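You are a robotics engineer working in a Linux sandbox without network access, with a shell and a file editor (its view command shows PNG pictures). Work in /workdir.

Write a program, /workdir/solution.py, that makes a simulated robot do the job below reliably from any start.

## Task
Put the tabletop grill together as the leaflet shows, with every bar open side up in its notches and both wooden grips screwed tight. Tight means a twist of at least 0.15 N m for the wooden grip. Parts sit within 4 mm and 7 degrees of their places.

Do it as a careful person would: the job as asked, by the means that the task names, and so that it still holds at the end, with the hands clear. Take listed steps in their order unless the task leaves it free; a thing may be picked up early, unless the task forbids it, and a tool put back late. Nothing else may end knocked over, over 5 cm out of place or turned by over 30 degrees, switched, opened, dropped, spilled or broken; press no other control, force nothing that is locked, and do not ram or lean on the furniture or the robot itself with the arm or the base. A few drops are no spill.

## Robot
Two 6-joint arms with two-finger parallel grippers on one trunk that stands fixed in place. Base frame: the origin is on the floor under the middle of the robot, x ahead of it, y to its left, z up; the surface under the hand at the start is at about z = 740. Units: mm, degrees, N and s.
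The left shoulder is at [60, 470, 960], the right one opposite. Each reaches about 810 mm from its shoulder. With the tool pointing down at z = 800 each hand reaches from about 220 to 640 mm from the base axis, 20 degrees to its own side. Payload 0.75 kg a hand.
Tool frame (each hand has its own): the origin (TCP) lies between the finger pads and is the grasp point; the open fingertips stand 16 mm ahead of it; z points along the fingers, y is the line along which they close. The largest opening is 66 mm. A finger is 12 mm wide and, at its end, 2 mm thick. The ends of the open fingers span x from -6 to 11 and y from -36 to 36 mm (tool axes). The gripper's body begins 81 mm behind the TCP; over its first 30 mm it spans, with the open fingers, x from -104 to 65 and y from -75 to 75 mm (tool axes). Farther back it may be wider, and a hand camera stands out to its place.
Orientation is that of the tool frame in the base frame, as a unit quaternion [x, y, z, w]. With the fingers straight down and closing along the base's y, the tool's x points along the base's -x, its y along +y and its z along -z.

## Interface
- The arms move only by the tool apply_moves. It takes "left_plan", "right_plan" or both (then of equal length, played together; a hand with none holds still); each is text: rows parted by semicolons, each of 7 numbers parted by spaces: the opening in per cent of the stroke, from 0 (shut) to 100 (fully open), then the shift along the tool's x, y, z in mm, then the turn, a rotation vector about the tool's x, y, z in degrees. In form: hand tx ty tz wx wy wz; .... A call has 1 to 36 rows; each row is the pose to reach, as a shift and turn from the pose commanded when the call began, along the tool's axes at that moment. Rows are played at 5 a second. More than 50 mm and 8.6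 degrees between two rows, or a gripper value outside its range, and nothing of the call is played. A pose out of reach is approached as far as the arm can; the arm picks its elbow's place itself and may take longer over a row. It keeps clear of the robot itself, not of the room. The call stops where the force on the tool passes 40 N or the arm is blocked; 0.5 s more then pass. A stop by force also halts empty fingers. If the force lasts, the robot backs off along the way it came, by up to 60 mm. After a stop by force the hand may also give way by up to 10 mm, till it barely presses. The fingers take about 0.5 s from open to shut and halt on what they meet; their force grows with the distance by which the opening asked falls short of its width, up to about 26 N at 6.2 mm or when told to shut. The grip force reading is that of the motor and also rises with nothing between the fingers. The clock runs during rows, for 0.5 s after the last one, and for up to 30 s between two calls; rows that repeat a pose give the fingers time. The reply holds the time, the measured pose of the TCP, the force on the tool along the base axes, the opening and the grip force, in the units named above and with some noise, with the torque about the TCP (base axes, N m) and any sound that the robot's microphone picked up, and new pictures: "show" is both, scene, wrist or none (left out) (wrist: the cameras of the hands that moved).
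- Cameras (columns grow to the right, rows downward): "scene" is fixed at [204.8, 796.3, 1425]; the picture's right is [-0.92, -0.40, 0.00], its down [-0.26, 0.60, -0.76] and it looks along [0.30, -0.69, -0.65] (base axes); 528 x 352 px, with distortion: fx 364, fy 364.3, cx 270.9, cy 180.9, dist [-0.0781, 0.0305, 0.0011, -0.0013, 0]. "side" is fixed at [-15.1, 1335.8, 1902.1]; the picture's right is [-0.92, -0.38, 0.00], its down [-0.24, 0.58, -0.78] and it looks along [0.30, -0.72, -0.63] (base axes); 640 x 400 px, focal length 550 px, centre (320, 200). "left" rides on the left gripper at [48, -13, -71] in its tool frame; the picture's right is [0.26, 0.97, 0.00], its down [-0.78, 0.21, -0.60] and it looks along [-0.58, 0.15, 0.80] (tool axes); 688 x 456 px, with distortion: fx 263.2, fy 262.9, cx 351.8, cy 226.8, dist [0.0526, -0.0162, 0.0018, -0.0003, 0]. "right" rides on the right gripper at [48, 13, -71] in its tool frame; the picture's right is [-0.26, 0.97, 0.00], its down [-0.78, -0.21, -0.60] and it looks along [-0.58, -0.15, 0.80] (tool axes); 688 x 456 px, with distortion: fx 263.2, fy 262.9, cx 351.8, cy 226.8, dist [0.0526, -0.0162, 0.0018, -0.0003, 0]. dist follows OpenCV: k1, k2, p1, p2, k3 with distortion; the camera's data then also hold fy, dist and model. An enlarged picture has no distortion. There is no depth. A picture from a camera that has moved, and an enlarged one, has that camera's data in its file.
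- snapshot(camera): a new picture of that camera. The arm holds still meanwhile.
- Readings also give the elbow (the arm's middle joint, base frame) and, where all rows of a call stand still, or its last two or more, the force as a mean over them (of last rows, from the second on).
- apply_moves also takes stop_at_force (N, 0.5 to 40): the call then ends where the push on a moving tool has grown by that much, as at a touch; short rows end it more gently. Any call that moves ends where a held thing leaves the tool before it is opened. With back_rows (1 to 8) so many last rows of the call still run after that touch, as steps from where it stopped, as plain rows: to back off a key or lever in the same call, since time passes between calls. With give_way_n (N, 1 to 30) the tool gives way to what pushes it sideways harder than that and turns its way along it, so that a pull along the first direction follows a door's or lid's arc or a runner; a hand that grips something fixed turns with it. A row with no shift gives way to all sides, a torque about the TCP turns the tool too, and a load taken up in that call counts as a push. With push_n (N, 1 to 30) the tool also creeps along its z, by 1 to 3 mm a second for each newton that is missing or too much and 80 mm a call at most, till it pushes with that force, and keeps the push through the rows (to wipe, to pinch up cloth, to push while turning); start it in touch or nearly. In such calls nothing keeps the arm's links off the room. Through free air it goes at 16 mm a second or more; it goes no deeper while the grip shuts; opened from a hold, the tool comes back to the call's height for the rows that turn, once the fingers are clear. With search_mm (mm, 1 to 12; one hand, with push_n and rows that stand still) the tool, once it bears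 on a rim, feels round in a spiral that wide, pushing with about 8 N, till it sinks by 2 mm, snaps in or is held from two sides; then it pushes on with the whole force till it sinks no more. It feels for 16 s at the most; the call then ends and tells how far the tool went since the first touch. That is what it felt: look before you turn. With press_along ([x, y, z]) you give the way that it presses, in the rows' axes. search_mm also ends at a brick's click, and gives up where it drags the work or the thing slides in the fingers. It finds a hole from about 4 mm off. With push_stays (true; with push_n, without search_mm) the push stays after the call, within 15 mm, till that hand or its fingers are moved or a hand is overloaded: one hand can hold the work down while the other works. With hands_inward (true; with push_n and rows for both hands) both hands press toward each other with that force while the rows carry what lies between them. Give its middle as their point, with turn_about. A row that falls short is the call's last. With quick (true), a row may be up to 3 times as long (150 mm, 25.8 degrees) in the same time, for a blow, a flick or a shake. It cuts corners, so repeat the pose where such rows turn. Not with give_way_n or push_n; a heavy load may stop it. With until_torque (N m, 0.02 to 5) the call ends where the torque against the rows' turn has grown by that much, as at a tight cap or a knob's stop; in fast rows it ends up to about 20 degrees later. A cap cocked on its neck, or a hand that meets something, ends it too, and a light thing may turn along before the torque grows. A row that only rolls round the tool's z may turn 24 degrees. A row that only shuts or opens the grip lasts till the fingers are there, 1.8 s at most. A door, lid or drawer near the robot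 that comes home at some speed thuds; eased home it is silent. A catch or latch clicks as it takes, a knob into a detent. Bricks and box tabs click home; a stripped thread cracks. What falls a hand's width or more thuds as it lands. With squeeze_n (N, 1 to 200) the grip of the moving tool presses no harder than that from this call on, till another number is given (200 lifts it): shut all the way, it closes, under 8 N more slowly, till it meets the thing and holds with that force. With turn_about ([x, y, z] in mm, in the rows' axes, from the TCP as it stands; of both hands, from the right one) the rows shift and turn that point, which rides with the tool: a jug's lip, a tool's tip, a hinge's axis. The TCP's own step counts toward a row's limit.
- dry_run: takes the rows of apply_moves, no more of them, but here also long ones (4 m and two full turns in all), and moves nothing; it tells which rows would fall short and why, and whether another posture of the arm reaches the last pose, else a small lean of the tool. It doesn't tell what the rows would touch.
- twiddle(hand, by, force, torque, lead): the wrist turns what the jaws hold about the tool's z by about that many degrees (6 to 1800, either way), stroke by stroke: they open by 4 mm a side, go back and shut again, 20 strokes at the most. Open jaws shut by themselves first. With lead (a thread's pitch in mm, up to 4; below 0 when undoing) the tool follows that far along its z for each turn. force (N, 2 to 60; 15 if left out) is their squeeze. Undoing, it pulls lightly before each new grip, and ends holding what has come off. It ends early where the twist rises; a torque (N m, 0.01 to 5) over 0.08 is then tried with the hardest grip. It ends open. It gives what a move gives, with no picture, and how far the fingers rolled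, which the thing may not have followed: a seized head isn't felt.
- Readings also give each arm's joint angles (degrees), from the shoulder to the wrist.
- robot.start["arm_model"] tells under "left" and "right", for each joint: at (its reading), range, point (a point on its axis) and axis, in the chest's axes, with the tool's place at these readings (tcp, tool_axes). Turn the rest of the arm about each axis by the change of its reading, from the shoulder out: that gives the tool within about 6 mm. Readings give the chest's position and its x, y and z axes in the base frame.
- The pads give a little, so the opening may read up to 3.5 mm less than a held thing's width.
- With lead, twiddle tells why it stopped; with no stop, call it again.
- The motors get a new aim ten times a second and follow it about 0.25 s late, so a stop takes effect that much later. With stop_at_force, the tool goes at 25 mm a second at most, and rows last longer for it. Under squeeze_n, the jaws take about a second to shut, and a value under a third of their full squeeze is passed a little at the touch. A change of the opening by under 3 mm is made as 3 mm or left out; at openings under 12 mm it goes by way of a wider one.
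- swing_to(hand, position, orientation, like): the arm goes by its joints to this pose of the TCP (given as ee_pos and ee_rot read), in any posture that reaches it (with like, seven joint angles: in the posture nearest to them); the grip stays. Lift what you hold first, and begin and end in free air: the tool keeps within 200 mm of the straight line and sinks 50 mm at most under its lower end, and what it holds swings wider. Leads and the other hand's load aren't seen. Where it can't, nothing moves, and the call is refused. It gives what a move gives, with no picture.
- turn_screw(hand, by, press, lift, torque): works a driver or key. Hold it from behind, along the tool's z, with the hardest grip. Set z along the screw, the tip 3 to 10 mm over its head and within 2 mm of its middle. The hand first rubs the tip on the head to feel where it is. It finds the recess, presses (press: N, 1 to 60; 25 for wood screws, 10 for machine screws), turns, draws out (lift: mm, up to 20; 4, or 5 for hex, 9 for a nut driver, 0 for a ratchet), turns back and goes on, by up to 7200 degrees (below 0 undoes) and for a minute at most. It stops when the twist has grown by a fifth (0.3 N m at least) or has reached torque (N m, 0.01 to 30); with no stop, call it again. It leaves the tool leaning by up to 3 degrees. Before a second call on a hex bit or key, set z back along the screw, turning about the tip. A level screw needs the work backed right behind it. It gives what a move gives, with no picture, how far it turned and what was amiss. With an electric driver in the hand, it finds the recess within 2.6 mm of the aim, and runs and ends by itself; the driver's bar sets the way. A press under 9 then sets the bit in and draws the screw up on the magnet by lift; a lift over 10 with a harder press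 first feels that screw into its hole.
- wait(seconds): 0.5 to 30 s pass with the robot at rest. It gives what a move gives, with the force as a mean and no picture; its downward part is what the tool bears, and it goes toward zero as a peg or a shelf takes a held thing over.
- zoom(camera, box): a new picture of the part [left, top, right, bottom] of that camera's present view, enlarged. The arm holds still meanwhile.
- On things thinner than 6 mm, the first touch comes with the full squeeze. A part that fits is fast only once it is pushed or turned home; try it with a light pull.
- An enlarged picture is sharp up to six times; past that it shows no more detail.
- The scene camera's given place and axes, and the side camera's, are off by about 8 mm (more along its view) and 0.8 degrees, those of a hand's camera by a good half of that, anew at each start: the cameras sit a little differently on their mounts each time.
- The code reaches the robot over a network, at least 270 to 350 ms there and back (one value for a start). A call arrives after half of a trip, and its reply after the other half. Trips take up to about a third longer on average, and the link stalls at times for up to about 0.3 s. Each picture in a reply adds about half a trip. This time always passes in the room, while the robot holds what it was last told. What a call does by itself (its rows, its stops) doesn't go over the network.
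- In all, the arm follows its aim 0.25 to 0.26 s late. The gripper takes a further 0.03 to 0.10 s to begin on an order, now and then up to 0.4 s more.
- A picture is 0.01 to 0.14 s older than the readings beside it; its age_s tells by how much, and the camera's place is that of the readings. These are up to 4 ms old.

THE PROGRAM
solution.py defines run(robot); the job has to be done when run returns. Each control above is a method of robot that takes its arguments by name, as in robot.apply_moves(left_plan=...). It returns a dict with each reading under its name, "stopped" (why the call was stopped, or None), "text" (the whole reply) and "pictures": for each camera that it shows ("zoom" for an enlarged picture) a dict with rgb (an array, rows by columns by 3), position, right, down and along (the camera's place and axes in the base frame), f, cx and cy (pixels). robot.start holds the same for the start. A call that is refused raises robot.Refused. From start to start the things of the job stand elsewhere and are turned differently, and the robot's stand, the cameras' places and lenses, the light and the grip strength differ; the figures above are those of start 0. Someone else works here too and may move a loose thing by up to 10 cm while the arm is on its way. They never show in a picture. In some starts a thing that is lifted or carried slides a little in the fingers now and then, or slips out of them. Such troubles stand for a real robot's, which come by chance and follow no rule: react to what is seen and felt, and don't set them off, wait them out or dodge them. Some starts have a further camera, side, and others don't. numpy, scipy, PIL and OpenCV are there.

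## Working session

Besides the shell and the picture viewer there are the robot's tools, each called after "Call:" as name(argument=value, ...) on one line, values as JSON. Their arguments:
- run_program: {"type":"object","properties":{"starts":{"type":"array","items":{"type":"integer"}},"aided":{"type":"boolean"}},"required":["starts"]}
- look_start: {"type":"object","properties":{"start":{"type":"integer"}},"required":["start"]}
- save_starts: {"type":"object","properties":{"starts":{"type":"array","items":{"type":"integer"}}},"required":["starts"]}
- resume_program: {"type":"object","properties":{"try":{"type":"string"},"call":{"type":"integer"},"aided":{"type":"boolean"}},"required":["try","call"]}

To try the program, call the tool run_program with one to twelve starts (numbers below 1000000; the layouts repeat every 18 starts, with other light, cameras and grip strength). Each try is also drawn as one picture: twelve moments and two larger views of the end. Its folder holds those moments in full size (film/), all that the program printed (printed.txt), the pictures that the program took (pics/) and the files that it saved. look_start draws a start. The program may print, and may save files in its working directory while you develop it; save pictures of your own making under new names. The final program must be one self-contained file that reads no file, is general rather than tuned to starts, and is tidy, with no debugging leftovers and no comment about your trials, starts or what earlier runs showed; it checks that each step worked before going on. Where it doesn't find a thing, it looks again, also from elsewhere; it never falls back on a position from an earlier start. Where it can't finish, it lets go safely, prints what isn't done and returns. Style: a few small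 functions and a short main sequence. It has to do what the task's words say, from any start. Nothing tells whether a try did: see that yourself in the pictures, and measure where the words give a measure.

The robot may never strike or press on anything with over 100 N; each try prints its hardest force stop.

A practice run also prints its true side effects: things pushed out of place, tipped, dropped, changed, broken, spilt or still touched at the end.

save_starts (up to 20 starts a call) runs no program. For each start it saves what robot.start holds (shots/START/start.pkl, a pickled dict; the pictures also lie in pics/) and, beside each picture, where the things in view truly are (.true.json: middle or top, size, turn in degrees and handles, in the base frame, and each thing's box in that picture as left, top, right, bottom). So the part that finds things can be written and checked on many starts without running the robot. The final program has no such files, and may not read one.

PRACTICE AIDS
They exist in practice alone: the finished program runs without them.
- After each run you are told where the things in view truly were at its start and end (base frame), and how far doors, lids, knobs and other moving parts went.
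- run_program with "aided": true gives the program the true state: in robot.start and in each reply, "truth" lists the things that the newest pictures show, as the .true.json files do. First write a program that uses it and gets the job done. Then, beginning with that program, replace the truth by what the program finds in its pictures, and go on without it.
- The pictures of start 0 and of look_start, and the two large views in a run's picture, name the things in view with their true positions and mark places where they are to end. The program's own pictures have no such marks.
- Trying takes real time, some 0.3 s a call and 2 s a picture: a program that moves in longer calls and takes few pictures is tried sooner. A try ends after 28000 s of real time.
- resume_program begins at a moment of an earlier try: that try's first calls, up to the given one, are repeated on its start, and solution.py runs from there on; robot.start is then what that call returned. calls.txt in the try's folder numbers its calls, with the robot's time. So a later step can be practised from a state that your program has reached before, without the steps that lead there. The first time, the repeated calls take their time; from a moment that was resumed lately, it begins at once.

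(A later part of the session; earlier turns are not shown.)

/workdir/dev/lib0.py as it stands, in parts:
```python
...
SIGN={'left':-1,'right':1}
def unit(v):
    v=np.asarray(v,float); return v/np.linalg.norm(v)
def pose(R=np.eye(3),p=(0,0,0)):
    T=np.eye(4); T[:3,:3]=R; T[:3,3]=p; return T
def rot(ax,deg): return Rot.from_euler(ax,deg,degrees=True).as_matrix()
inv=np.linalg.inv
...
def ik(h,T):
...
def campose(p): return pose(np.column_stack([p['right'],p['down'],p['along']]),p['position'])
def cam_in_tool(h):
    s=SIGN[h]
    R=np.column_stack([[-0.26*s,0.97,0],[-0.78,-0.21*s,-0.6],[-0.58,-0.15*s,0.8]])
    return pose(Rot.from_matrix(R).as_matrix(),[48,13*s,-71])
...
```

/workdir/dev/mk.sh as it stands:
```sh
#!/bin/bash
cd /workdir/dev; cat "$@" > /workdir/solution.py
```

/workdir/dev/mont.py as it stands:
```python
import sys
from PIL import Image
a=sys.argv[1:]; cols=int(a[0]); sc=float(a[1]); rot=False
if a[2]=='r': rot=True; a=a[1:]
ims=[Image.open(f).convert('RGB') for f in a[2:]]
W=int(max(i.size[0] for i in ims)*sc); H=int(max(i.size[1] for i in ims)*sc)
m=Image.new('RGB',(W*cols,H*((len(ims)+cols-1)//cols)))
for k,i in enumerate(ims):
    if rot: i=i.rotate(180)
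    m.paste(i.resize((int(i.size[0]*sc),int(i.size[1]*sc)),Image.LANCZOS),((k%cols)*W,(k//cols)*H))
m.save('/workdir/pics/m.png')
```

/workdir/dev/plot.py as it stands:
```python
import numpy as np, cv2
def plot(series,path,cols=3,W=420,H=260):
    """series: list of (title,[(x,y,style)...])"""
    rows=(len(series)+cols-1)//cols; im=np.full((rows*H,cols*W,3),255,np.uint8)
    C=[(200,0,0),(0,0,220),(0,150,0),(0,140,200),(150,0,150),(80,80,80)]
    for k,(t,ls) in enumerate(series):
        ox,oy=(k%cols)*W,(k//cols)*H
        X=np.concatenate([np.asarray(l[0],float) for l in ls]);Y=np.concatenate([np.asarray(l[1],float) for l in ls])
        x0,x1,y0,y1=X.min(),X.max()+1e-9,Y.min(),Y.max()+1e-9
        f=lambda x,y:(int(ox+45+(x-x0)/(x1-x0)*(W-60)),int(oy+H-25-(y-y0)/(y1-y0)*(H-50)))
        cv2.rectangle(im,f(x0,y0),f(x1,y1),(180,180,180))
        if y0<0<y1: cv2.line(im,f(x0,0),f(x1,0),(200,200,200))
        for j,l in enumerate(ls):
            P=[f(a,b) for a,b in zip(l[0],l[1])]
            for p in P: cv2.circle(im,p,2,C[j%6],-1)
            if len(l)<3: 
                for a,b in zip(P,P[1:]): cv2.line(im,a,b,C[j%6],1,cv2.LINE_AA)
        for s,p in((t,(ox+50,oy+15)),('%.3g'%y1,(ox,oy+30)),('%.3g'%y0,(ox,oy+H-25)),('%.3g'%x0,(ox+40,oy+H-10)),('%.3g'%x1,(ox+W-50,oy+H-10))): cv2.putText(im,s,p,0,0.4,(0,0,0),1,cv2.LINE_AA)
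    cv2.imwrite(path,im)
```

View /workdir/pics/m1.png

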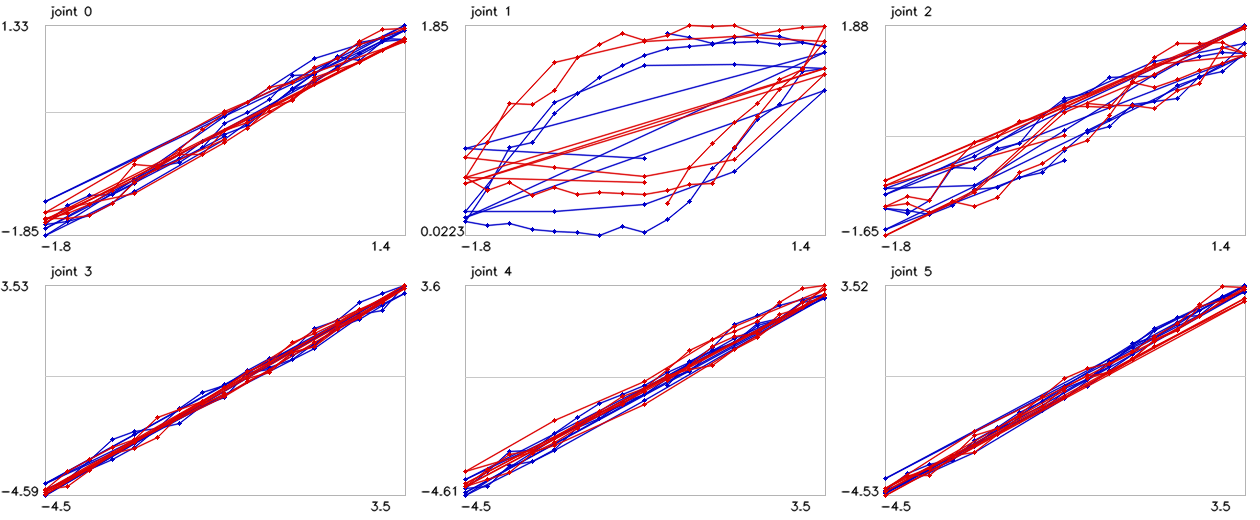

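View /workdir/pics/m.png

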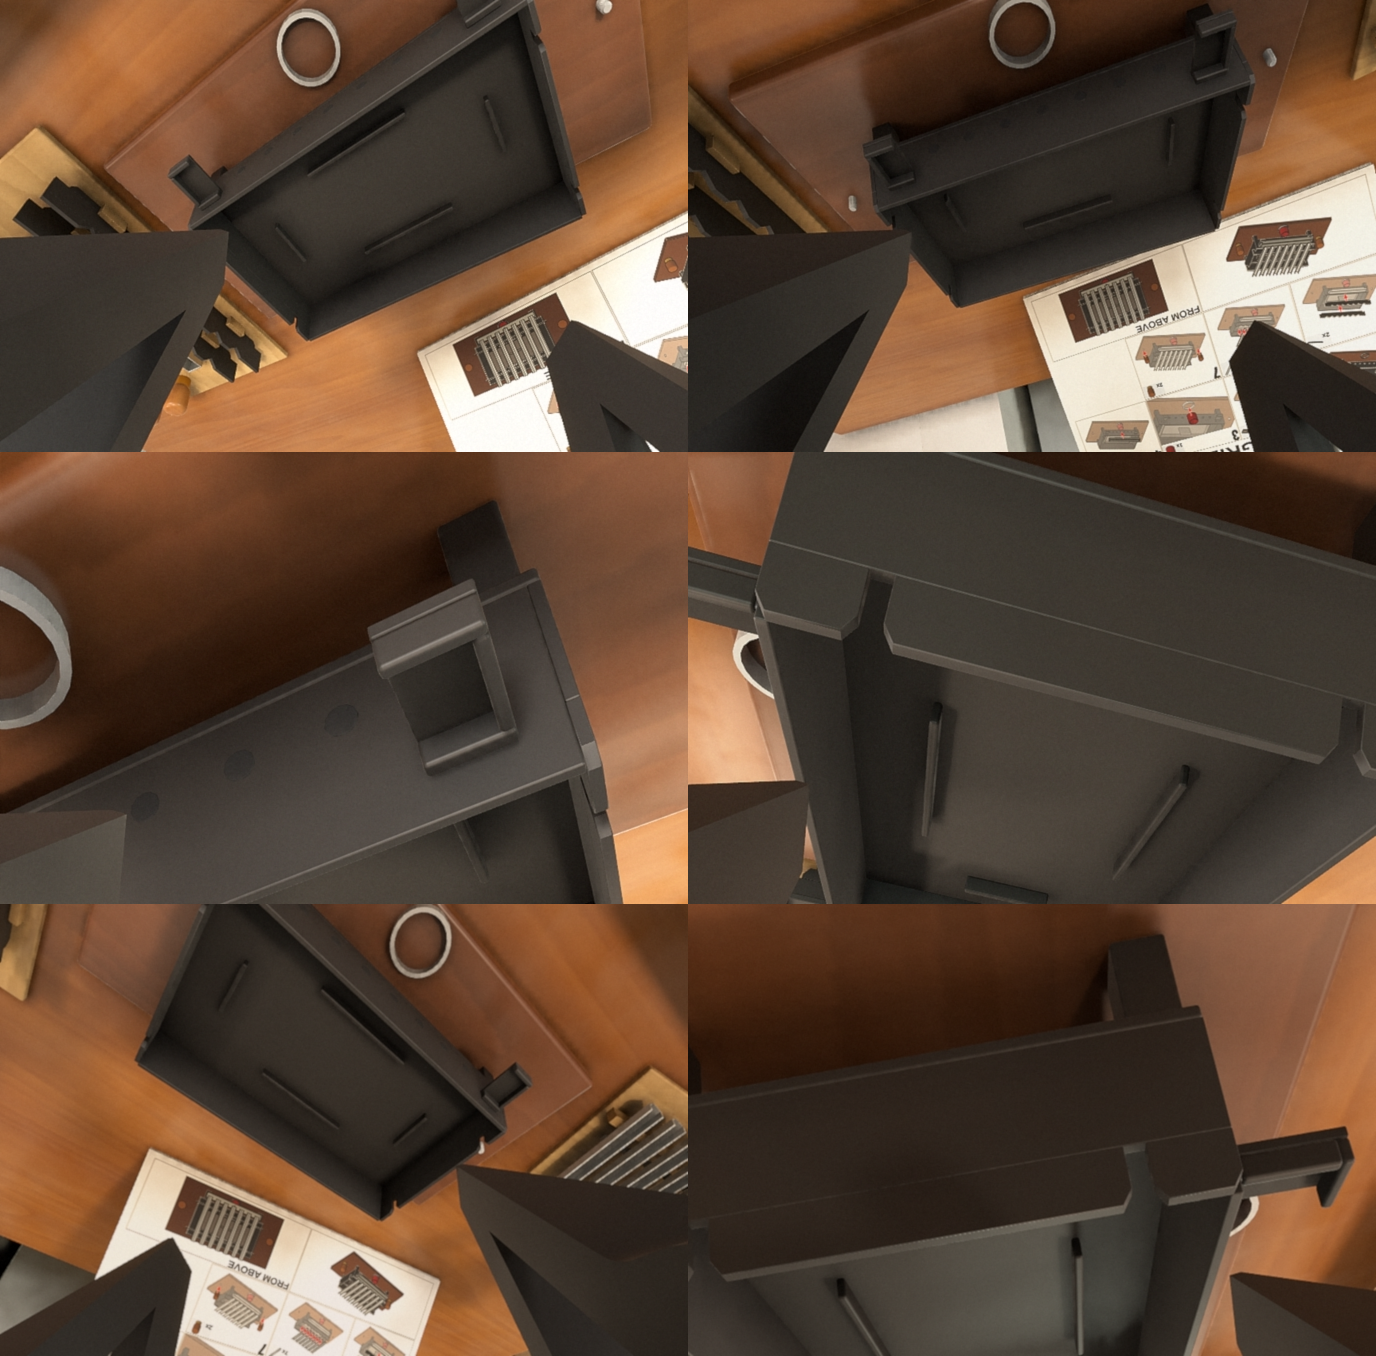

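```bash
cd /workdir/dev; cat > ba0.py <<'E'
from lib0 import *
from scipy.optimize import least_squares
P=dict(zb=12,bx=115,yf=-40,yb=90,zw=90,zs=78,z0=40,yr=-75,zr=22,xs=165,ys=20,zst=22,rx=35,ry0=-15,ry1=65,rz=50,rX=88,rya=10,ryb=40,s1=-20,s2=70,sw=2.7,ch=3,k0=88,k1=108,ko=-72,kz=70,kt=80,ki=-44,lx=112,lx0=98,ly=-37)
D11='/workdir/runs/007_start11/';D0='/workdir/runs/004_start0/'
F11=pose(rot('z',-90),[397,30,740]);F0=pose(rot('z',-177),[519,34,740])
V={
(D11+'L0z',0):[((106,166),'190,-102.5,zb-1'),((650,128),'-190,102.5,zb-1'),((308,48),'0,yr,zr'),((604,7),'-xs,ys,zst'),((584,214),'-bx,yb,zw'),((305,339),'bx,yb,zw'),((189,223),'bx,yf,zw'),((402,114),'-rx,ry0,rz'),((309,176),'rx,ry0,rz'),((453,207),'-rx,ry1,rz'),((366,250),'rx,ry1,rz'),((488,97),'-rX,rya,rz'),((503,149),'-rX,ryb,rz'),((276,227),'rX,rya,rz'),((303,261),'rX,ryb,rz'),((168,173),'k1,ko,kt')],
(D11+'L1z',0):[((43,96),'190,-102.5,zb-1'),((334,35),'0,yr,zr'),((165,206),'xs,ys,zst'),((582,60),'-xs,ys,zst'),((268,306),'bx,yb,zw'),((533,231),'-bx,yb,zw'),((186,210),'bx,yf,zw'),((566,80),'-bx,yf,zw'),((336,226),'rx,ry1,rz'),((424,201),'-rx,ry1,rz')],
(D11+'R0z',0):[((591,181),'-190,-102.5,zb-1'),((80,59),'190,102.5,zb-1'),((421,39),'0,yr,zr'),((481,244),'-xs,ys,zst'),((135,155),'bx,yb,zw'),((385,315),'-bx,yb,zw'),((506,221),'-bx,yf,zw'),((322,86),'rx,ry0,rz'),((403,156),'-rx,ry0,rz'),((263,168),'rx,ry1,rz'),((336,222),'-rx,ry1,rz'),((246,59),'rX,rya,rz'),((221,104),'rX,ryb,rz'),((425,211),'-rX,rya,rz'),((395,238),'-rX,ryb,rz')],
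(D11+'L4z',0):[((181,118),'-bx,s1-sw,zs'),((204,124),'-bx,s1+sw,zs'),((174,165),'-bx,s1-sw,95-ch'),((199,172),'-bx,s1+sw,95-ch'),((156,177),'-bx,s1-sw-ch,95'),((206,191),'-bx,s1+sw+ch,95'),((654,245),'-bx,s2-sw,zs'),((676,251),'-bx,s2+sw,zs'),((651,290),'-bx,s2-sw,95-ch'),((674,296),'-bx,s2+sw,95-ch'),((635,303),'-bx,s2-sw-ch,95'),((683,316),'-bx,s2+sw+ch,95'),((82,87),'-bx,yf,zs'),((70,135),'-bx,yf,95-ch'),((248,263),'-rx,ry0,rz'),((238,382),'rx,ry0,rz'),((497,329),'-rx,ry1,rz'),((428,423),'rx,ry1,rz')],
(D11+'L3z',0):[((378,215),'-k0,ko,kt'),((486,170),'-k1,ko,kt'),((428,320),'-k0,ki,kt'),((517,283),'-k1,ki,kt'),((369,176),'-k0,ko,kz'),((475,128),'-k1,ko,kz'),((536,118),'-bx,yf,z0'),((438,77),'-lx0,ly,zb'),((496,49),'-lx,ly,zb'),((584,315),'-bx+3,yf,zw'),((579,243),'-bx,yf,zs')],
(D0+'fz1',1):[((182,391),'bx,yf,z0'),((194,441),'lx,ly,zb'),((261,272),'bx,s1-sw,zs'),((281,264),'bx,s1+sw,zs'),((260,232),'bx,s1-sw,95-ch'),((291,210),'bx,s1+sw+ch,95'),((589,226),'bx,yb,z0'),((181,302),'bx,yf,zs'),((204,137),'rx,ry0,rz'),((154,40),'-rx,ry0,rz'),((389,92),'rx,ry1,rz'),((308,13),'-rx,ry1,rz'),((22,312),'k1,ko,kz'),((17,227),'k0,ko,kt')],
}
names=list(P); views=[]
for (f,r),pts in V.items():
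    p=pickle.load(open(f+'.pkl','rb')); F=F0 if r else F11
    uv=np.array([a for a,b in pts],float)
    if r: uv=np.array([687,451])-uv
    views.append((f,p,inv(campose(p))@F,uv,[compile(b,'','eval') for a,b in pts]))
def res(x):
    Q=dict(zip(names,x)); o=[(x[:len(names)]-np.array(list(P.values())))*0.01]
    for i,(f,p,T,uv,ex) in enumerate(views):
        e=x[len(names)+6*i:][:6]; M=pose(Rot.from_rotvec(e[:3]).as_matrix(),e[3:])@T
        X=np.array([eval(c,{},Q) for c in ex])@M[:3,:3].T+M[:3,3]
        o.append((p['f']*X[:,:2]/X[:,2:]+[p['cx'],p['cy']]-uv).ravel())
    return np.concatenate(o)
s=least_squares(res,np.r_[list(P.values()),np.zeros(6*len(views))],loss='soft_l1',x_scale='jac')
print({k:round(float(v),1) for k,v in zip(names,s.x)}); print(np.percentile(abs(s.fun),[50,90,100]))
for i,v in enumerate(views):
    e=s.x[len(names)+6*i:][:6]; print(v[0][-4:],np.degrees(e[:3]),e[3:])
E
python3 ba0.py
```

```text
{'zb': 22.2, 'bx': 124.2, 'yf': -51.5, 'yb': 91.4, 'zw': 95.9, 'zs': 80.6, 'z0': 48.3, 'yr': -78.7, 'zr': 28.6, 'xs': 171.3, 'ys': 1.7, 'zst': 29.2, 'rx': 40.1, 'ry0': -20.0, 'ry1': 62.1, 'rz': 55.6, 'rX': 90.6, 'rya': 1.4, 'ryb': 39.7, 's1': -29.5, 's2': 70.6, 'sw': 2.3, 'ch': 3.2, 'k0': 93.8, 'k1': 111.6, 'ko': -82.6, 'kz': 77.9, 'kt': 86.2, 'ki': -54.5, 'lx': 121.4, 'lx0': 108.3, 'ly': -48.1}
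[0.39 2.41 5.85]
/L0z [-1.08  3.77 -0.33] [ -3.54 -16.77  -6.06]
/L1z [-1.13  3.   -1.44] [ 1.47 -7.08 -5.12]
/R0z [ 1.3  -2.78  4.28] [  6.52 -14.14  13.65]
/L4z [ 2.32  0.28 -2.51] [ 1.97 -0.75 -5.68]
/L3z [-0.54  1.38 -1.21] [  3.33   1.95 -15.18]
/fz1 [ 0.91 -0.08  1.56] [ 7.93 -1.71 12.13]
```

```bash
cd /workdir/dev
cat > vis0.py <<'E'
from lib0 import *
def prism(poly,lo,hi,axis=2,smooth=False):
    poly=np.array(poly,float); n=len(poly); o=[i for i in range(3) if i!=axis]
    def lift(q,w):
        X=np.zeros((len(q),3)); X[:,o]=q; X[:,axis]=w; return X
    d=np.roll(poly,-1,0)-poly; N=np.c_[d[:,1],-d[:,0]]/np.linalg.norm(d,axis=1)[:,None]
    N*=np.sign(((poly-poly.mean(0))*N).sum(1))[:,None]
    N=lift(N,0); A=lift(poly,lo); B=lift(poly,hi); e=np.eye(3)[axis]
    planes=np.r_[np.c_[N,(N*A).sum(1)],[np.r_[-e,-lo],np.r_[e,hi]]]
    edges=[]
    for i in range(n):
        j=(i+1)%n
        edges+=[(A[i],A[j],N[i],-e,0),(B[i],B[j],N[i],e,0),(A[i],B[i],N[i],N[i-1],smooth)]
    return planes,edges
def box(x0,x1,y0,y1,z0,z1): return prism([(x0,y0),(x1,y0),(x1,y1),(x0,y1)],z0,z1)
def circle(x,y,r,n=24): a=np.arange(n)*2*np.pi/n; return np.c_[x+r*np.cos(a),y+r*np.sin(a)]
def disc(x,y,r,z0,z1,n=24): return prism(circle(x,y,r,n),z0,z1,2,True)
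def rim(x,y,r,z):
    P=np.c_[circle(x,y,r),np.full(24,z)]; up=np.array([0,0,1.])
    return None,[(P[i-1],P[i],up,-unit(np.r_[P[i,:2]-[x,y],0]),2) for i in range(24)]
class Shape:
    def __init__(s,parts,step=4,like=None):
        sol=[p for p,e in parts if p is not None]
        s.planes=np.concatenate(sol); s.starts=np.cumsum([0]+[len(p) for p in sol[:-1]])
        E=[e for p,es in parts for e in es]
        s.counts=like.counts if like else [max(1,int(round(np.linalg.norm(e[1]-e[0])/step))) for e in E]
        idx=np.repeat(np.arange(len(E)),s.counts); t=np.concatenate([(np.arange(n)+.5)/n for n in s.counts])[:,None]
        A,B,n1,n2,kind=[np.array([e[k] for e in E],float)[idx] for k in range(5)]
        P=A+(B-A)*t; D=(B-A)/np.linalg.norm(B-A,axis=1)[:,None]
        if like: keep=like.keep
        else:
            keep=(kind==2)|~(s.inside(P+.2*(n1+n2))&True)
            u=np.cross(D,n1); u*=np.sign((u*n2).sum(1))[:,None]; w=np.cross(D,n2); w*=np.sign((w*n1).sum(1))[:,None]
            fa=s.inside(P+.3*u-.1*n1)&~s.inside(P+.3*u+.1*n1); fb=s.inside(P+.3*w-.1*n2)&~s.inside(P+.3*w+.1*n2)
            ca=s.inside(P-.3*u+.1*n1); cb=s.inside(P-.3*w+.1*n2)
            keep=(kind==2)|~((ca&cb)|fa|fb)
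        s.keep=keep; s.P,s.D,s.n1,s.n2,s.kind,s.idx=[a[keep] for a in(P,D,n1,n2,kind,idx)]
    def depth(s,P): return np.maximum.reduceat(P@s.planes[:,:3].T-s.planes[:,3],s.starts,axis=1).min(1)
    def inside(s,P): return s.depth(P)<0
    def hides(s,P,eye,grow=-.12):
        a=P@s.planes[:,:3].T-s.planes[:,3]-grow; b=(eye-P)@s.planes[:,:3].T
        b[abs(b)<1e-9]=1e-9; t=-a/b
        t0=np.maximum.reduceat(np.where(b<0,t,0),s.starts,axis=1); t1=np.minimum.reduceat(np.where(b>0,t,1),s.starts,axis=1)
        return (np.maximum(t0,0)<np.minimum(t1,1)).any(1)
    def seen(s,eye):
        v=eye-s.P; ok=(s.kind!=1)|((v*s.n1).sum(1)*(v*s.n2).sum(1)<0)
        i=np.flatnonzero(ok); return i[~s.hides(s.P[i],eye)]
def ap(T,P): return P@T[:3,:3].T+T[:3,3]
class Pic:
    def __init__(s,p):
        s.p=p; s.rgb=p['rgb']; s.T=campose(p); s.T[:3,:3]=Rot.from_matrix(s.T[:3,:3]).as_matrix(); s.f=np.array([p['f'],p.get('fy',p['f'])]); s.c=np.array([p['cx'],p['cy']])
        if 'dist' in p:
            K=np.array([[s.f[0],0,s.c[0]],[0,s.f[1],s.c[1]],[0,0,1]]); s.rgb=cv2.undistort(s.rgb,K,np.array(p['dist']))
        s.img=cv2.GaussianBlur(np.log(s.rgb.astype(np.float32)+25),(0,0),.8); s.size=np.array(s.rgb.shape[1::-1])
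    def px(s,X): return s.f*X[...,:2]/X[...,2:]+s.c
    def edges(s,X,D,R):
        u=s.px(X); d=s.px(X+.1*D)-u; d/=np.linalg.norm(d,axis=1)[:,None]+1e-12; n=np.c_[-d[:,1],d[:,0]]
        k=np.arange(-R-1,R+2)
        prof=0
        for t in(-3,-1.5,0,1.5,3):
            g=(u[:,None]+n[:,None]*k[None,:,None]+t*d[:,None]).astype(np.float32)
            prof=prof+cv2.remap(s.img,g[...,0],g[...,1],cv2.INTER_LINEAR,borderMode=cv2.BORDER_REPLICATE)/5
        G=np.linalg.norm(prof[:,2:]-prof[:,:-2],axis=2)
        pk=(G[:,1:-1]>=G[:,:-2])&(G[:,1:-1]>G[:,2:]); kk=k[2:-2]
        sc=np.minimum(G[:,1:-1],.35)*pk*np.exp(-.5*(kk/(.5*R))**2); j=sc.argmax(1); i=np.arange(len(j))
        a,b,c=G[i,j],G[i,j+1],G[i,j+2]; off=kk[j]+np.clip(.5*(a-c)/(a-2*b+c-1e-9),-.5,.5)
        w=np.clip((b-.025)/.1,0,1)*pk[i,j]
        return u+n*off[:,None],n,off,w
def finger_mask(pic,X,h,width=66):
    Xt=ap(cam_in_tool(h),X); return FING(width).hides(Xt,cam_in_tool(h)[:3,3],4)
_F={}
def FING(w):
    if w not in _F:
        from scipy.spatial import ConvexHull
        parts=[]
        for s in(1,-1):
            V=[(x,s*(w/2+y),z) for z,x0,x1,y0,y1 in[(16,-4,8,0,2),(-20,-12,18,2,16),(-50,-20,32,5,28),(-81,-22,24,5,30)] for x in(x0,x1) for y in(y0,y1)]
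            e=ConvexHull(V).equations; parts.append((np.c_[e[:,:3],-e[:,3]],box(0,1,0,1,0,1)[1]))
        _F[w]=Shape(parts)
    return _F[w]
def visible(pic,sh,M,others=(),width=66):
    eye=inv(M)[:3,3]; i=sh.seen(eye); X=ap(M,sh.P[i]); u=pic.px(X)
    ok=(X[:,2]>10)&(u>4).all(1)&(u<pic.size-5).all(1); i=i[ok]; X=X[ok]
    if pic.p.get('cam') in SIGN and len(i): ok=~finger_mask(pic,X,pic.p['cam'],width); i=i[ok]; X=X[ok]
    for o,Mo in others:
        ok=~o.hides(ap(inv(Mo),X),inv(Mo)[:3,3]); i=i[ok]; X=X[ok]
    return i
def refine(pic,sh,M,radii=(24,16,12,8,6,4,3),others=(),width=66):
    for R in radii:
        i=visible(pic,sh,M,others,width)
        if len(i)<10: return M,0
        for it in range(2):
            X=ap(M,sh.P[i]); q,n,off,w0=pic.edges(X,sh.D[i]@M[:3,:3].T,R); c=X.mean(0)
            for k in range(4):
                X=ap(M,sh.P[i]); r=((q-pic.px(X))*n).sum(1); w=w0/(1+(r/(.25*R))**2)**2 if k else w0/(1+(r/(.6*R))**2)
                g=np.c_[n*pic.f/X[:,2:],-((n*pic.f*X[:,:2]).sum(1))/X[:,2]**2]; J=np.c_[np.cross(X-c,g),g]
                e=np.linalg.solve(J.T@(J*w[:,None])+np.diag([2e4]*3+[.3]*3),J.T@(w*r))
                Q=Rot.from_rotvec(e[:3]).as_matrix(); M=pose(Q,c-Q@c+e[3:])@M
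    return M,float(np.mean(w0*(abs(off)<1.5)))
def draw(pic,items,gain=1.6,width=66):
    im=np.ascontiguousarray((255*(pic.rgb/255.)**(1/gain)).astype(np.uint8))
    for k,(sh,M) in enumerate(items):
        i=visible(pic,sh,M,[o for j,o in enumerate(items) if j!=k],width)
        for u in pic.px(ap(M,sh.P[i])): cv2.circle(im,tuple(np.round(u*16).astype(int)),16,[(0,255,0),(0,255,255),(255,0,255)][k%3],-1,cv2.LINE_AA,4)
    return im
def load(f): return Pic(pickle.load(open(f+'.pkl','rb')))
def montage(ims,cols=2,sc=1,path='/workdir/pics/m.png'):
    ims=[cv2.resize(i,None,fx=sc,fy=sc,interpolation=cv2.INTER_AREA) for i in ims]
    H=max(i.shape[0] for i in ims);W=max(i.shape[1] for i in ims); m=np.zeros((H*((len(ims)+cols-1)//cols),W*cols,3),np.uint8)
    for k,i in enumerate(ims): m[k//cols*H:,k%cols*W:][:i.shape[0],:i.shape[1]]=i
    Image.fromarray(m).save(path)
def shapefit(make,P,views,free=None,radii=(8,5,4,3,3),prior=.3):
    """views: list of [pic, M]; refines the shape's parameters and each M"""
    P=dict(P); free=free or list(P); P0=dict(P)
    for R in radii:
        sh=make(P); dP=[(make({**P,k:P[k]+.05},like=sh).P-sh.P)/.05 for k in free]; nP=len(free)
        obs=[]
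        for v in views:
            pic,M=v[:2]; i=visible(pic,sh,M,*v[2:]); X=ap(M,sh.P[i])
            if len(i)<5: obs.append(None); continue
            q,n,off,w=pic.edges(X,sh.D[i]@M[:3,:3].T,R)
            g=np.c_[n*pic.f/X[:,2:],-((n*pic.f*X[:,:2]).sum(1))/X[:,2]**2]; c=X.mean(0)
            obs.append((np.c_[np.array([((d[i]@M[:3,:3].T)*g).sum(1) for d in dP]).T,np.cross(X-c,g),g],off,w,c))
        N=nP+6*len(views); e=np.zeros(N)
        for it in range(6):
            H=np.diag([prior]*nP+([100.]*3+[.01]*3)*len(views)); b=np.zeros(N); b[:nP]=prior*np.array([P0[k]-P[k] for k in free])
            for k,o in enumerate(obs):
                if o is None: continue
                J,off,w0,c=o; id=np.r_[np.arange(nP),nP+6*k+np.arange(6)]; r=off-J@e[id]; w=w0/(1+(r/(R*(.6 if it==0 else .3)))**2)**2
                H[np.ix_(id,id)]+=J.T@(J*w[:,None]); b[id]+=J.T@(w*off)
            e=np.linalg.solve(H,b)
        for j,k in enumerate(free): P[k]+=e[j]
        for k,o in enumerate(obs):
            if o is None: continue
            x=e[nP+6*k:][:6]; Q=Rot.from_rotvec(x[:3]).as_matrix(); views[k][1]=pose(Q,o[3]-Q@o[3]+x[3:])@views[k][1]
    print({k:round(float(v),1) for k,v in P.items()}); print('scores',[round(float(np.mean(o[2]*(abs(o[1])<1.5))),2) for o in obs if o])
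    return P
E
cat > fb0.py <<'E'
from vis0 import *
FB=dict(hx=190,hy=102.5,zb=20,bx=123,yf=-51.5,yb=91.5,t=3,zw=95,zs=80,z0=47,zf=50,yr=-78,zr=28,ro=21,ri=18,xs=170,ys=0,rs=4,zst=29,rx=40,ry0=-20.5,ry1=61.5,rt=1.5,rz=56,rX=90,rya=1,ryb=39,s1=-30,s2=70,sw=2.5,ch=3,k0=93,k1=110.5,ke=107,ko=-82,ko2=-79,kz=76,kf=79,kt=86,ki=-54.5,lx=121,lx0=107,ly=-49,ly0=-35,zt=95,z00=0)
def firebox(P,like=None):
    g=type('o',(),P); parts=[box(-g.hx,g.hx,-g.hy,g.hy,g.z00,g.zb),box(-g.bx,g.bx,g.yf,g.yb,g.z0,g.zf),
      box(-g.bx+g.t,g.bx-g.t,g.yf,g.yf+g.t,g.zf,g.zw),box(-g.bx+g.t,g.bx-g.t,g.yb-g.t,g.yb,g.zf,g.zw),disc(0,g.yr,g.ro,g.zb,g.zr),rim(0,g.yr,g.ri,g.zr),
      box(-g.rx,g.rx,g.ry0-g.rt,g.ry0+g.rt,g.zf,g.rz),box(-g.rx,g.rx,g.ry1-g.rt,g.ry1+g.rt,g.zf,g.rz)]
    for s in(1,-1):
        def X(a,b): return sorted((s*a,s*b))
        parts+=[box(*X(g.bx-g.t,g.bx),g.yf,g.yb,g.zf,g.zs),disc(s*g.xs,g.ys,g.rs,g.zb,g.zst,12),box(*X(g.rX-g.rt,g.rX+g.rt),g.rya,g.ryb,g.zf,g.rz),
          box(*X(g.k0,g.k1),g.ko,g.yf,g.kz,g.kf),box(*X(g.k0,g.k1),g.ko,g.ko2,g.kf,g.kt),box(*X(g.k0,g.k1),g.ki,g.yf,g.kf,g.kt),box(*X(g.ke,g.k1),g.ko2,g.ki,g.kf,g.kt),
          box(*X(g.lx0,g.lx),g.ly,g.ly0,g.zb,g.z0),box(*X(g.lx0,g.lx),g.yf+g.yb-g.ly0,g.yf+g.yb-g.ly,g.zb,g.z0)]
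        for a,b in((g.yf,g.s1-g.sw),(g.s1+g.sw,g.s2-g.sw),(g.s2+g.sw,g.yb)):
            parts.append(prism([(a,g.zs),(b,g.zs),(b,g.zt-g.ch),(b-g.ch,g.zt),(a+g.ch,g.zt),(a,g.zt-g.ch)],*X(g.bx-g.t,g.bx),0))
    return Shape(parts,4,like)
E
cat > t1.py <<'E'
from fb0 import *
import ba0, time
sh=firebox(FB); print(len(sh.P),len(sh.planes))
views=[]
for i,(f,p,T,uv,ex) in enumerate(ba0.views):
    e=ba0.s.x[len(ba0.names)+6*i:][:6]; M=pose(Rot.from_rotvec(e[:3]).as_matrix(),e[3:])@T
    pic=Pic(p); M,sc=refine(pic,sh,M,(8,6,4)); views.append([pic,M]); print(sc)
P=shapefit(firebox,FB,views,[k for k in FB if k not in('hx','zt')])
sh=firebox(P)
montage([draw(p,[(sh,M)]) for p,M in views])
pickle.dump((P,views),open('fb_views.pkl','wb'))
E
time python3 t1.py | tail -9
```

```text
2432 234
0.6417019963264465
0.6570099592208862
0.6073646545410156
0.6458041071891785
0.6499277949333191
0.709247350692749
{'hx': 190.0, 'hy': 101.7, 'zb': 18.1, 'bx': 122.3, 'yf': -54.0, 'yb': 89.5, 't': 3.0, 'zw': 95.0, 'zs': 79.7, 'z0': 45.9, 'zf': 49.2, 'yr': -78.7, 'zr': 27.5, 'ro': 20.8, 'ri': 17.7, 'xs': 169.5, 'ys': 1.5, 'rs': 3.0, 'zst': 26.8, 'rx': 39.9, 'ry0': -22.5, 'ry1': 58.5, 'rt': 1.5, 'rz': 56.1, 'rX': 88.4, 'rya': -1.6, 'ryb': 38.1, 's1': -32.0, 's2': 67.6, 'sw': 2.5, 'ch': 2.9, 'k0': 90.7, 'k1': 109.5, 'ke': 106.8, 'ko': -84.8, 'ko2': -81.9, 'kz': 75.5, 'kf': 78.0, 'kt': 84.8, 'ki': -56.5, 'lx': 119.1, 'lx0': 105.5, 'ly': -50.7, 'ly0': -37.0, 'zt': 95.0, 'z00': 2.1}
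scores [0.84, 0.79, 0.76, 0.76, 0.74, 0.85]
real	0m4.105s
user	0m5.934s
sys	0m0.324s
```

View /workdir/pics/m.png

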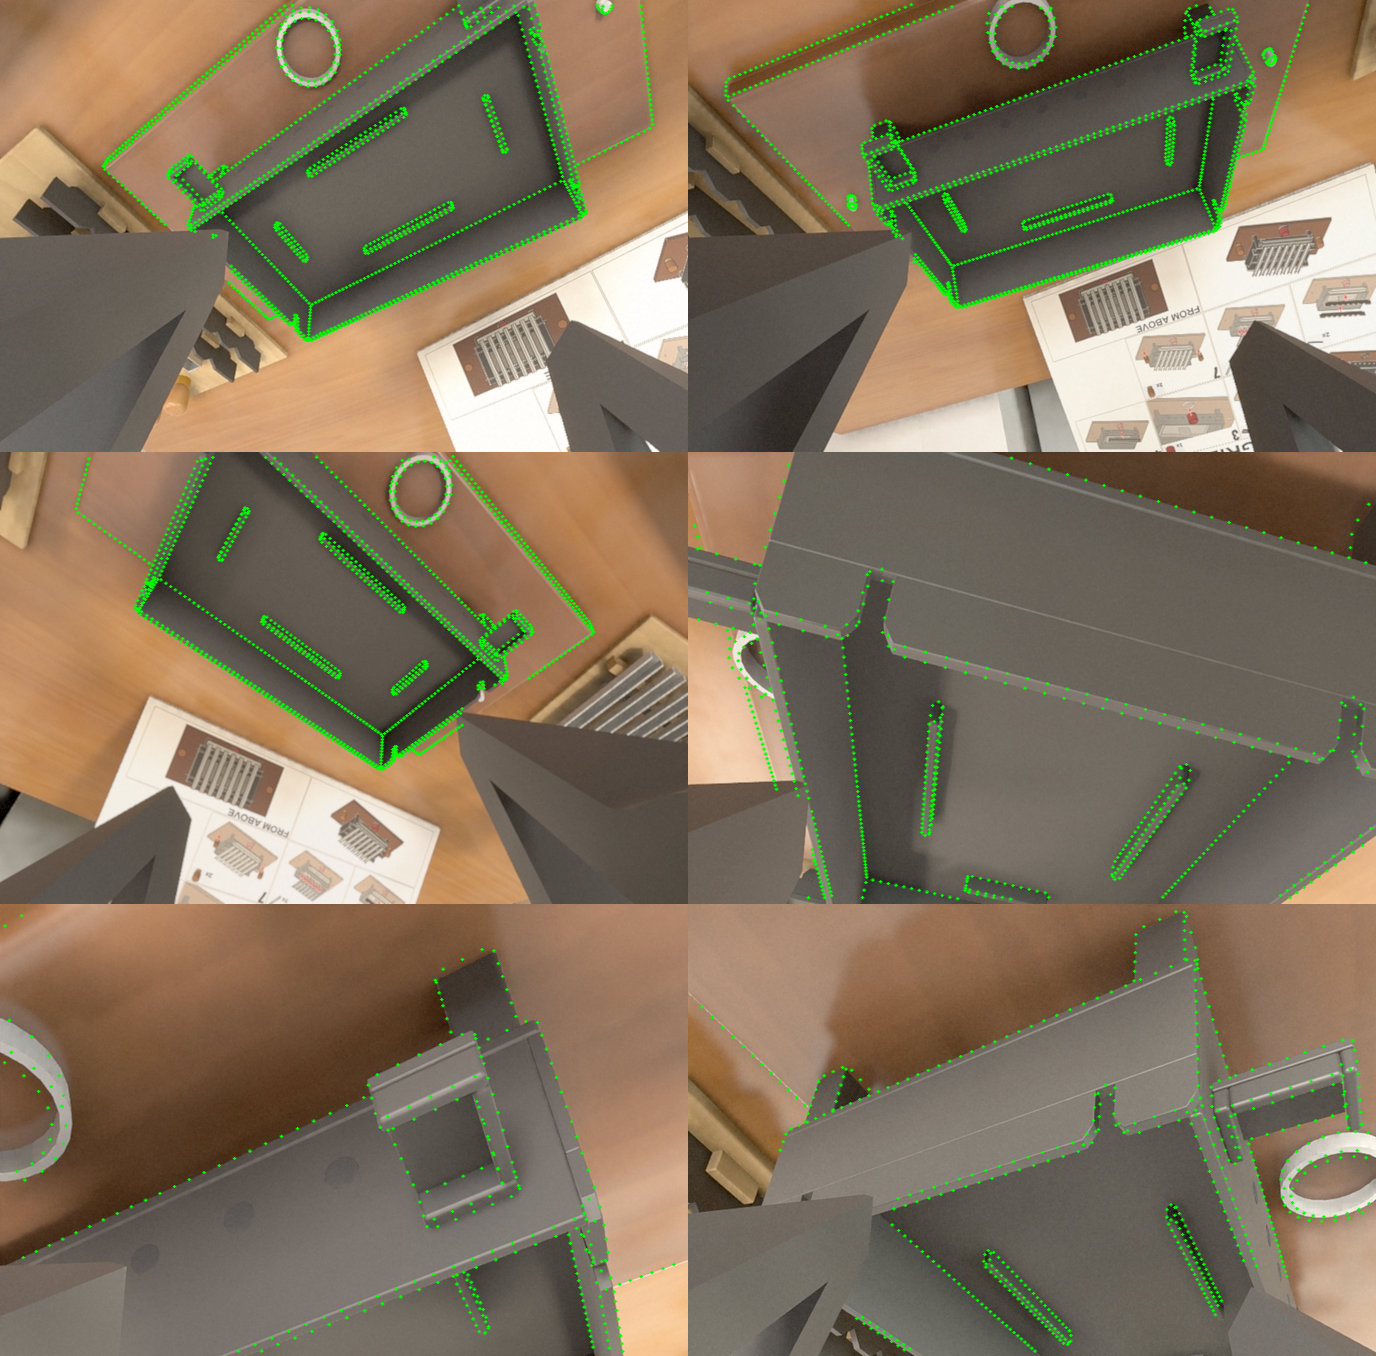

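```bash
cd /workdir/dev; cat >> vis0.py <<'E'
def response(pic,sc,spread=1):
    im=cv2.resize(pic.img,None,fx=1/sc,fy=1/sc,interpolation=cv2.INTER_AREA)
    gx=cv2.Sobel(im,cv2.CV_32F,1,0)/4; gy=cv2.Sobel(im,cv2.CV_32F,0,1)/4
    a=(gx*gx-gy*gy).sum(2); b=(2*gx*gy).sum(2); m=np.hypot(a,b)+1e-9; w=np.clip((np.sqrt(m)-.03)/.2,0,1)
    out=[]
    for k in range(12):
        r=w*(np.cos(k*np.pi/6)*a+np.sin(k*np.pi/6)*b)/m
        out.append(cv2.GaussianBlur(r.astype(np.float32),(0,0),spread))
    return np.array(out)
def coarse(pic,sh,M,reach=40,sc=3,rolls=(-6,-4,-2,0,2,4,6),scales=(.94,.97,1,1.03,1.06),top=3):
    Rm=response(pic,sc); n=int(reach/sc); Rm=np.pad(Rm,((0,0),(3*n,3*n),(3*n,3*n))); out=[]
    i=visible(pic,sh,M); i=i[::max(1,len(i)//300)]; c=ap(M,sh.P[i]).mean(0); sy,sx=np.mgrid[-n:n+1,-n:n+1]
    for ro in rolls:
      for s in scales:
        Q=Rot.from_rotvec(unit(c)*ro,degrees=True).as_matrix(); M1=pose(Q,c*s-Q@c)@M
        X=ap(M1,sh.P[i]); u=pic.px(X); d=pic.px(X+sh.D[i]@M1[:3,:3].T)-u; k=np.round(np.arctan2(d[:,0],-d[:,1])*12/np.pi).astype(int)%12
        v=np.round((u+.5)/sc-.5).astype(int)+3*n; v=np.clip(v,n,np.array(Rm.shape[:0:-1])-n-1)
        S=Rm[k[:,None,None],v[:,1,None,None]+sy,v[:,0,None,None]+sx].mean(0); j=S.argmax()
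        r=(pic.px(c)+sc*np.array([sx.flat[j],sy.flat[j]])-pic.c)/pic.f
        out.append((S.flat[j],pose(Rot.align_vectors([np.r_[r,1]],[c])[0].as_matrix())@M1))
    out.sort(key=lambda o:-o[0])
    return max((refine(pic,sh,m,(8,6,4,3)) for s,m in out[:top]),key=lambda o:o[1])
E
cat > t2.py <<'E'
from fb0 import *
P,views=pickle.load(open('fb_views.pkl','rb')); P['ys']=0; P['xs']=170; P['zb']=16;P['zst']=27;P['z00']=0
D11='/workdir/runs/007_start11/';D0='/workdir/runs/004_start0/'
F11=pose(rot('z',-90),[397,30,740]);F0=pose(rot('z',-177),[519,34,740])
sh=firebox(P); views=[]; meta=[]
for f,F in [(D11+f'L{i}',F11) for i in range(8)]+[(D11+f'R{i}',F11) for i in range(6)]+[(D0+f'f{i}',F0) for i in range(4)]:
    w=load(f); z=load(f+'z' if F is F11 else f[:-1]+'z'+f[-1])
    M,s=coarse(w,sh,inv(w.T)@F); M2,s2=refine(z,sh,M,(12,8,6,4,3))
    views+=[[w,M],[z,M2]]; meta+=[(f,F),(f+'z',F)]
P=shapefit(firebox,P,views,[k for k in FB if k not in('hx','zt')],radii=(12,8,8,6,5,4,3,3,3))
for (f,F),(p,M) in zip(meta,views):
    h=p.p['cam']; Tc=F@inv(M); Tt=Tc@inv(cam_in_tool(h)); Tr=p.T@inv(cam_in_tool(h))
    print(f[-4:],'rot(tool)',Rot.from_matrix(Tr[:3,:3].T@Tt[:3,:3]).as_rotvec(degrees=True),'tcp(base)',Tt[:3,3]-Tr[:3,3],'q',ik(h,Tr).round() if f[-1]=='z' else '',ik(h,Tt)-ik(h,Tr) if f[-1]=='z' else '')
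pickle.dump((P,views,meta),open('fb_views2.pkl','wb'))
sh=firebox(P)
montage([draw(p,[(sh,M)]) for p,M in [views[k] for k in(11,13,15,27)]])
E
time python3 t2.py
```

```text
{'hx': 190.0, 'hy': 102.2, 'zb': 17.3, 'bx': 122.0, 'yf': -54.6, 'yb': 89.1, 't': 2.9, 'zw': 95.1, 'zs': 80.2, 'z0': 45.9, 'zf': 49.7, 'yr': -78.6, 'zr': 26.4, 'ro': 20.8, 'ri': 17.7, 'xs': 168.3, 'ys': 0.1, 'rs': 3.0, 'zst': 29.5, 'rx': 39.8, 'ry0': -23.2, 'ry1': 57.7, 'rt': 1.5, 'rz': 56.7, 'rX': 88.0, 'rya': -2.3, 'ryb': 36.9, 's1': -32.6, 's2': 67.3, 'sw': 2.6, 'ch': 3.1, 'k0': 90.3, 'k1': 109.0, 'ke': 106.3, 'ko': -85.1, 'ko2': -82.9, 'kz': 75.4, 'kf': 78.3, 'kt': 85.1, 'ki': -57.6, 'lx': 118.8, 'lx0': 105.3, 'ly': -51.2, 'ly0': -37.8, 'zt': 95.0, 'z00': 1.5}
scores [0.73, 0.84, 0.71, 0.77, 0.73, 0.86, 0.78, 0.79, 0.8, 0.83, 0.82, 0.85, 0.75, 0.81, 0.85, 0.42, 0.69, 0.77, 0.77, 0.85, 0.74, 0.78, 0.81, 0.83, 0.73, 0.85, 0.77, 0.82, 0.83, 0.94, 0.83, 0.89, 0.83, 0.86, 0.81, 0.83]
1/L0 rot(tool) [ 1.23 -0.76  2.76] tcp(base) [  1.69 -13.89  -4.08] q  
/L0z rot(tool) [ 1.36 -0.6   2.79] tcp(base) [  2.32 -14.2   -3.58] q [ 63.   8.  79. -10.  80.  19.] [ 0.07  2.06 -2.1   1.12 -0.94 -2.93]
1/L1 rot(tool) [0.53 0.65 2.98] tcp(base) [  5.7  -13.14  -6.05] q  
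/L1z rot(tool) [0.95 0.49 3.03] tcp(base) [  6.03 -11.11  -6.2 ] q [ 88.  20.  74. -36.  88.  62.] [-1.    2.08 -2.39  0.86 -0.91 -4.07]
1/L2 rot(tool) [-2.27 -1.49  2.44] tcp(base) [-10.45 -14.1    1.71] q  
/L2z rot(tool) [-0.91 -1.9   2.19] tcp(base) [ -4.64 -12.16   0.99] q [ 35.   5. 102.  27.  56. -67.] [ 1.5  -0.3   0.9   1.48 -2.75 -1.99]
1/L3 rot(tool) [0.72 0.25 2.15] tcp(base) [  3.82 -10.57  -5.26] q  
/L3z rot(tool) [0.61 0.35 2.15] tcp(base) [  3.76 -11.13  -5.45] q [ 73.   9. 117. -46.  49.  66.] [-0.4   2.26 -2.3   0.76 -0.6  -3.  ]
1/L4 rot(tool) [-1.78 -1.63  2.14] tcp(base) [ -3.05 -10.23   2.67] q  
/L4z rot(tool) [-1.62 -1.47  2.2 ] tcp(base) [ -2.83 -10.52   2.72] q [  20.   14.  111.   51.   54. -102.] [ 1.39 -0.8   1.36  2.88 -2.48 -3.24]
1/L5 rot(tool) [ 1.12 -1.53  2.68] tcp(base) [  0.44 -12.8   -5.51] q  
/L5z rot(tool) [ 1.2  -1.55  2.7 ] tcp(base) [  0.2  -12.85  -6.02] q [43. 28. 72.  2. 80. -8.] [ 0.49  1.15 -0.67  1.46 -1.83 -2.5 ]
1/L6 rot(tool) [0.52 0.62 2.65] tcp(base) [ 6.99 -9.62 -7.34] q  
/L6z rot(tool) [0.58 0.52 2.69] tcp(base) [ 6.74 -9.64 -7.53] q [ 82.  31.  81. -38.  73.  70.] [-0.86  2.31 -2.83  0.69 -0.42 -3.89]
1/L7 rot(tool) [-1.19 -1.19  1.74] tcp(base) [  0.18 -10.68  -0.83] q  
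/L7z rot(tool) [ 6.28  4.61 13.48] tcp(base) [ 12.02 -24.63  -0.59] q [ 28.   7. 128.  39.  25. -80.] [  2.41   5.94 -11.17 -12.48  10.54   0.88]
1/R0 rot(tool) [ 2.05 -1.88 -5.3 ] tcp(base) [-8.56  2.86  8.21] q  
/R0z rot(tool) [ 1.73 -1.51 -5.28] tcp(base) [-5.95  3.17  8.69] q [ 67.  19.  61. -12.  86.  17.] [ 1.74 -0.32 -0.73 -2.46  0.4  -3.73]
1/R1 rot(tool) [ 0.05  0.82 -6.86] tcp(base) [-6.48 -4.62  1.44] q  
/R1z rot(tool) [ 0.02  1.05 -6.83] tcp(base) [-6.27 -4.02  1.52] q [ 42.  12.  94.  22.  54. -62.] [ 0.57 -1.18  1.02 -1.44  0.37 -5.43]
1/R2 rot(tool) [-0.05 -3.34 -6.44] tcp(base) [-10.31  10.2    7.29] q  
/R2z rot(tool) [-0.04 -3.06 -6.39] tcp(base) [-9.77 10.57  7.26] q [ 76.  18. 103. -43.  54.  63.] [ 2.31 -0.21 -0.12 -2.97  0.11 -2.98]
1/R3 rot(tool) [-1.37  1.21 -6.84] tcp(base) [-9.83 -4.57 -1.43] q  
/R3z rot(tool) [-1.26  1.37 -6.91] tcp(base) [-10.15  -3.66  -1.92] q [ 28.  19. 104.  50.  51. -94.] [ 0.45 -0.92  1.23 -1.69  0.61 -5.69]
1/R4 rot(tool) [ 2.2  -0.62 -5.44] tcp(base) [-5.28  2.63  6.65] q  
/R4z rot(tool) [ 2.36 -0.42 -5.37] tcp(base) [-5.38  3.19  6.64] q [48. 38. 54.  2. 88. -3.] [ 1.53 -0.99  0.46 -2.33 -0.13 -3.74]
1/R5 rot(tool) [ 2.21 -0.89 -5.26] tcp(base) [-7.28  2.12  6.36] q  
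/R5z rot(tool) [ 2.23 -0.5  -5.14] tcp(base) [-6.58  3.01  6.25] q [53. 43. 42.  1. 90. -1.] [ 1.55 -1.09  0.84 -2.34 -0.35 -3.61]
0/f0 rot(tool) [ 1.38 -0.82 -0.2 ] tcp(base) [-6.46 -1.08  8.79] q  
/f0z rot(tool) [ 1.65 -0.67 -0.17] tcp(base) [-5.74 -0.04  9.53] q [43. 47. 27.  1. 95. 23.] [-0.05 -3.54  4.96  1.27 -2.68  0.17]
0/f1 rot(tool) [ 1.15 -0.81 -1.43] tcp(base) [-7.96  0.63  7.36] q  
/f1z rot(tool) [ 1.04 -0.73 -1.48] tcp(base) [-8.56  0.43  8.03] q [ 57.  21.  98. -22.  37.  33.] [ 0.57 -2.01  1.71  0.59 -0.71  1.45]
0/f2 rot(tool) [-1.18 -1.05 -1.02] tcp(base) [0.93 8.92 7.74] q  
/f2z rot(tool) [-1.61 -1.04 -1.17] tcp(base) [-0.04  8.45  7.47] q [ 25.  27.  96.  50.  40. -83.] [-0.79 -2.01  2.33  1.74 -1.4  -0.93]
0/f3 rot(tool) [ 1.01 -1.45 -0.48] tcp(base) [-4.57 -0.95  9.47] q  
/f3z rot(tool) [ 1.18 -1.77 -0.38] tcp(base) [-4.86 -0.3   9.64] q [46. 45. 53.  2. 82. -2.] [-0.06 -2.83  3.39  1.27 -2.28  0.09]
real	0m14.726s
user	0m25.030s
sys	0m2.266s
```

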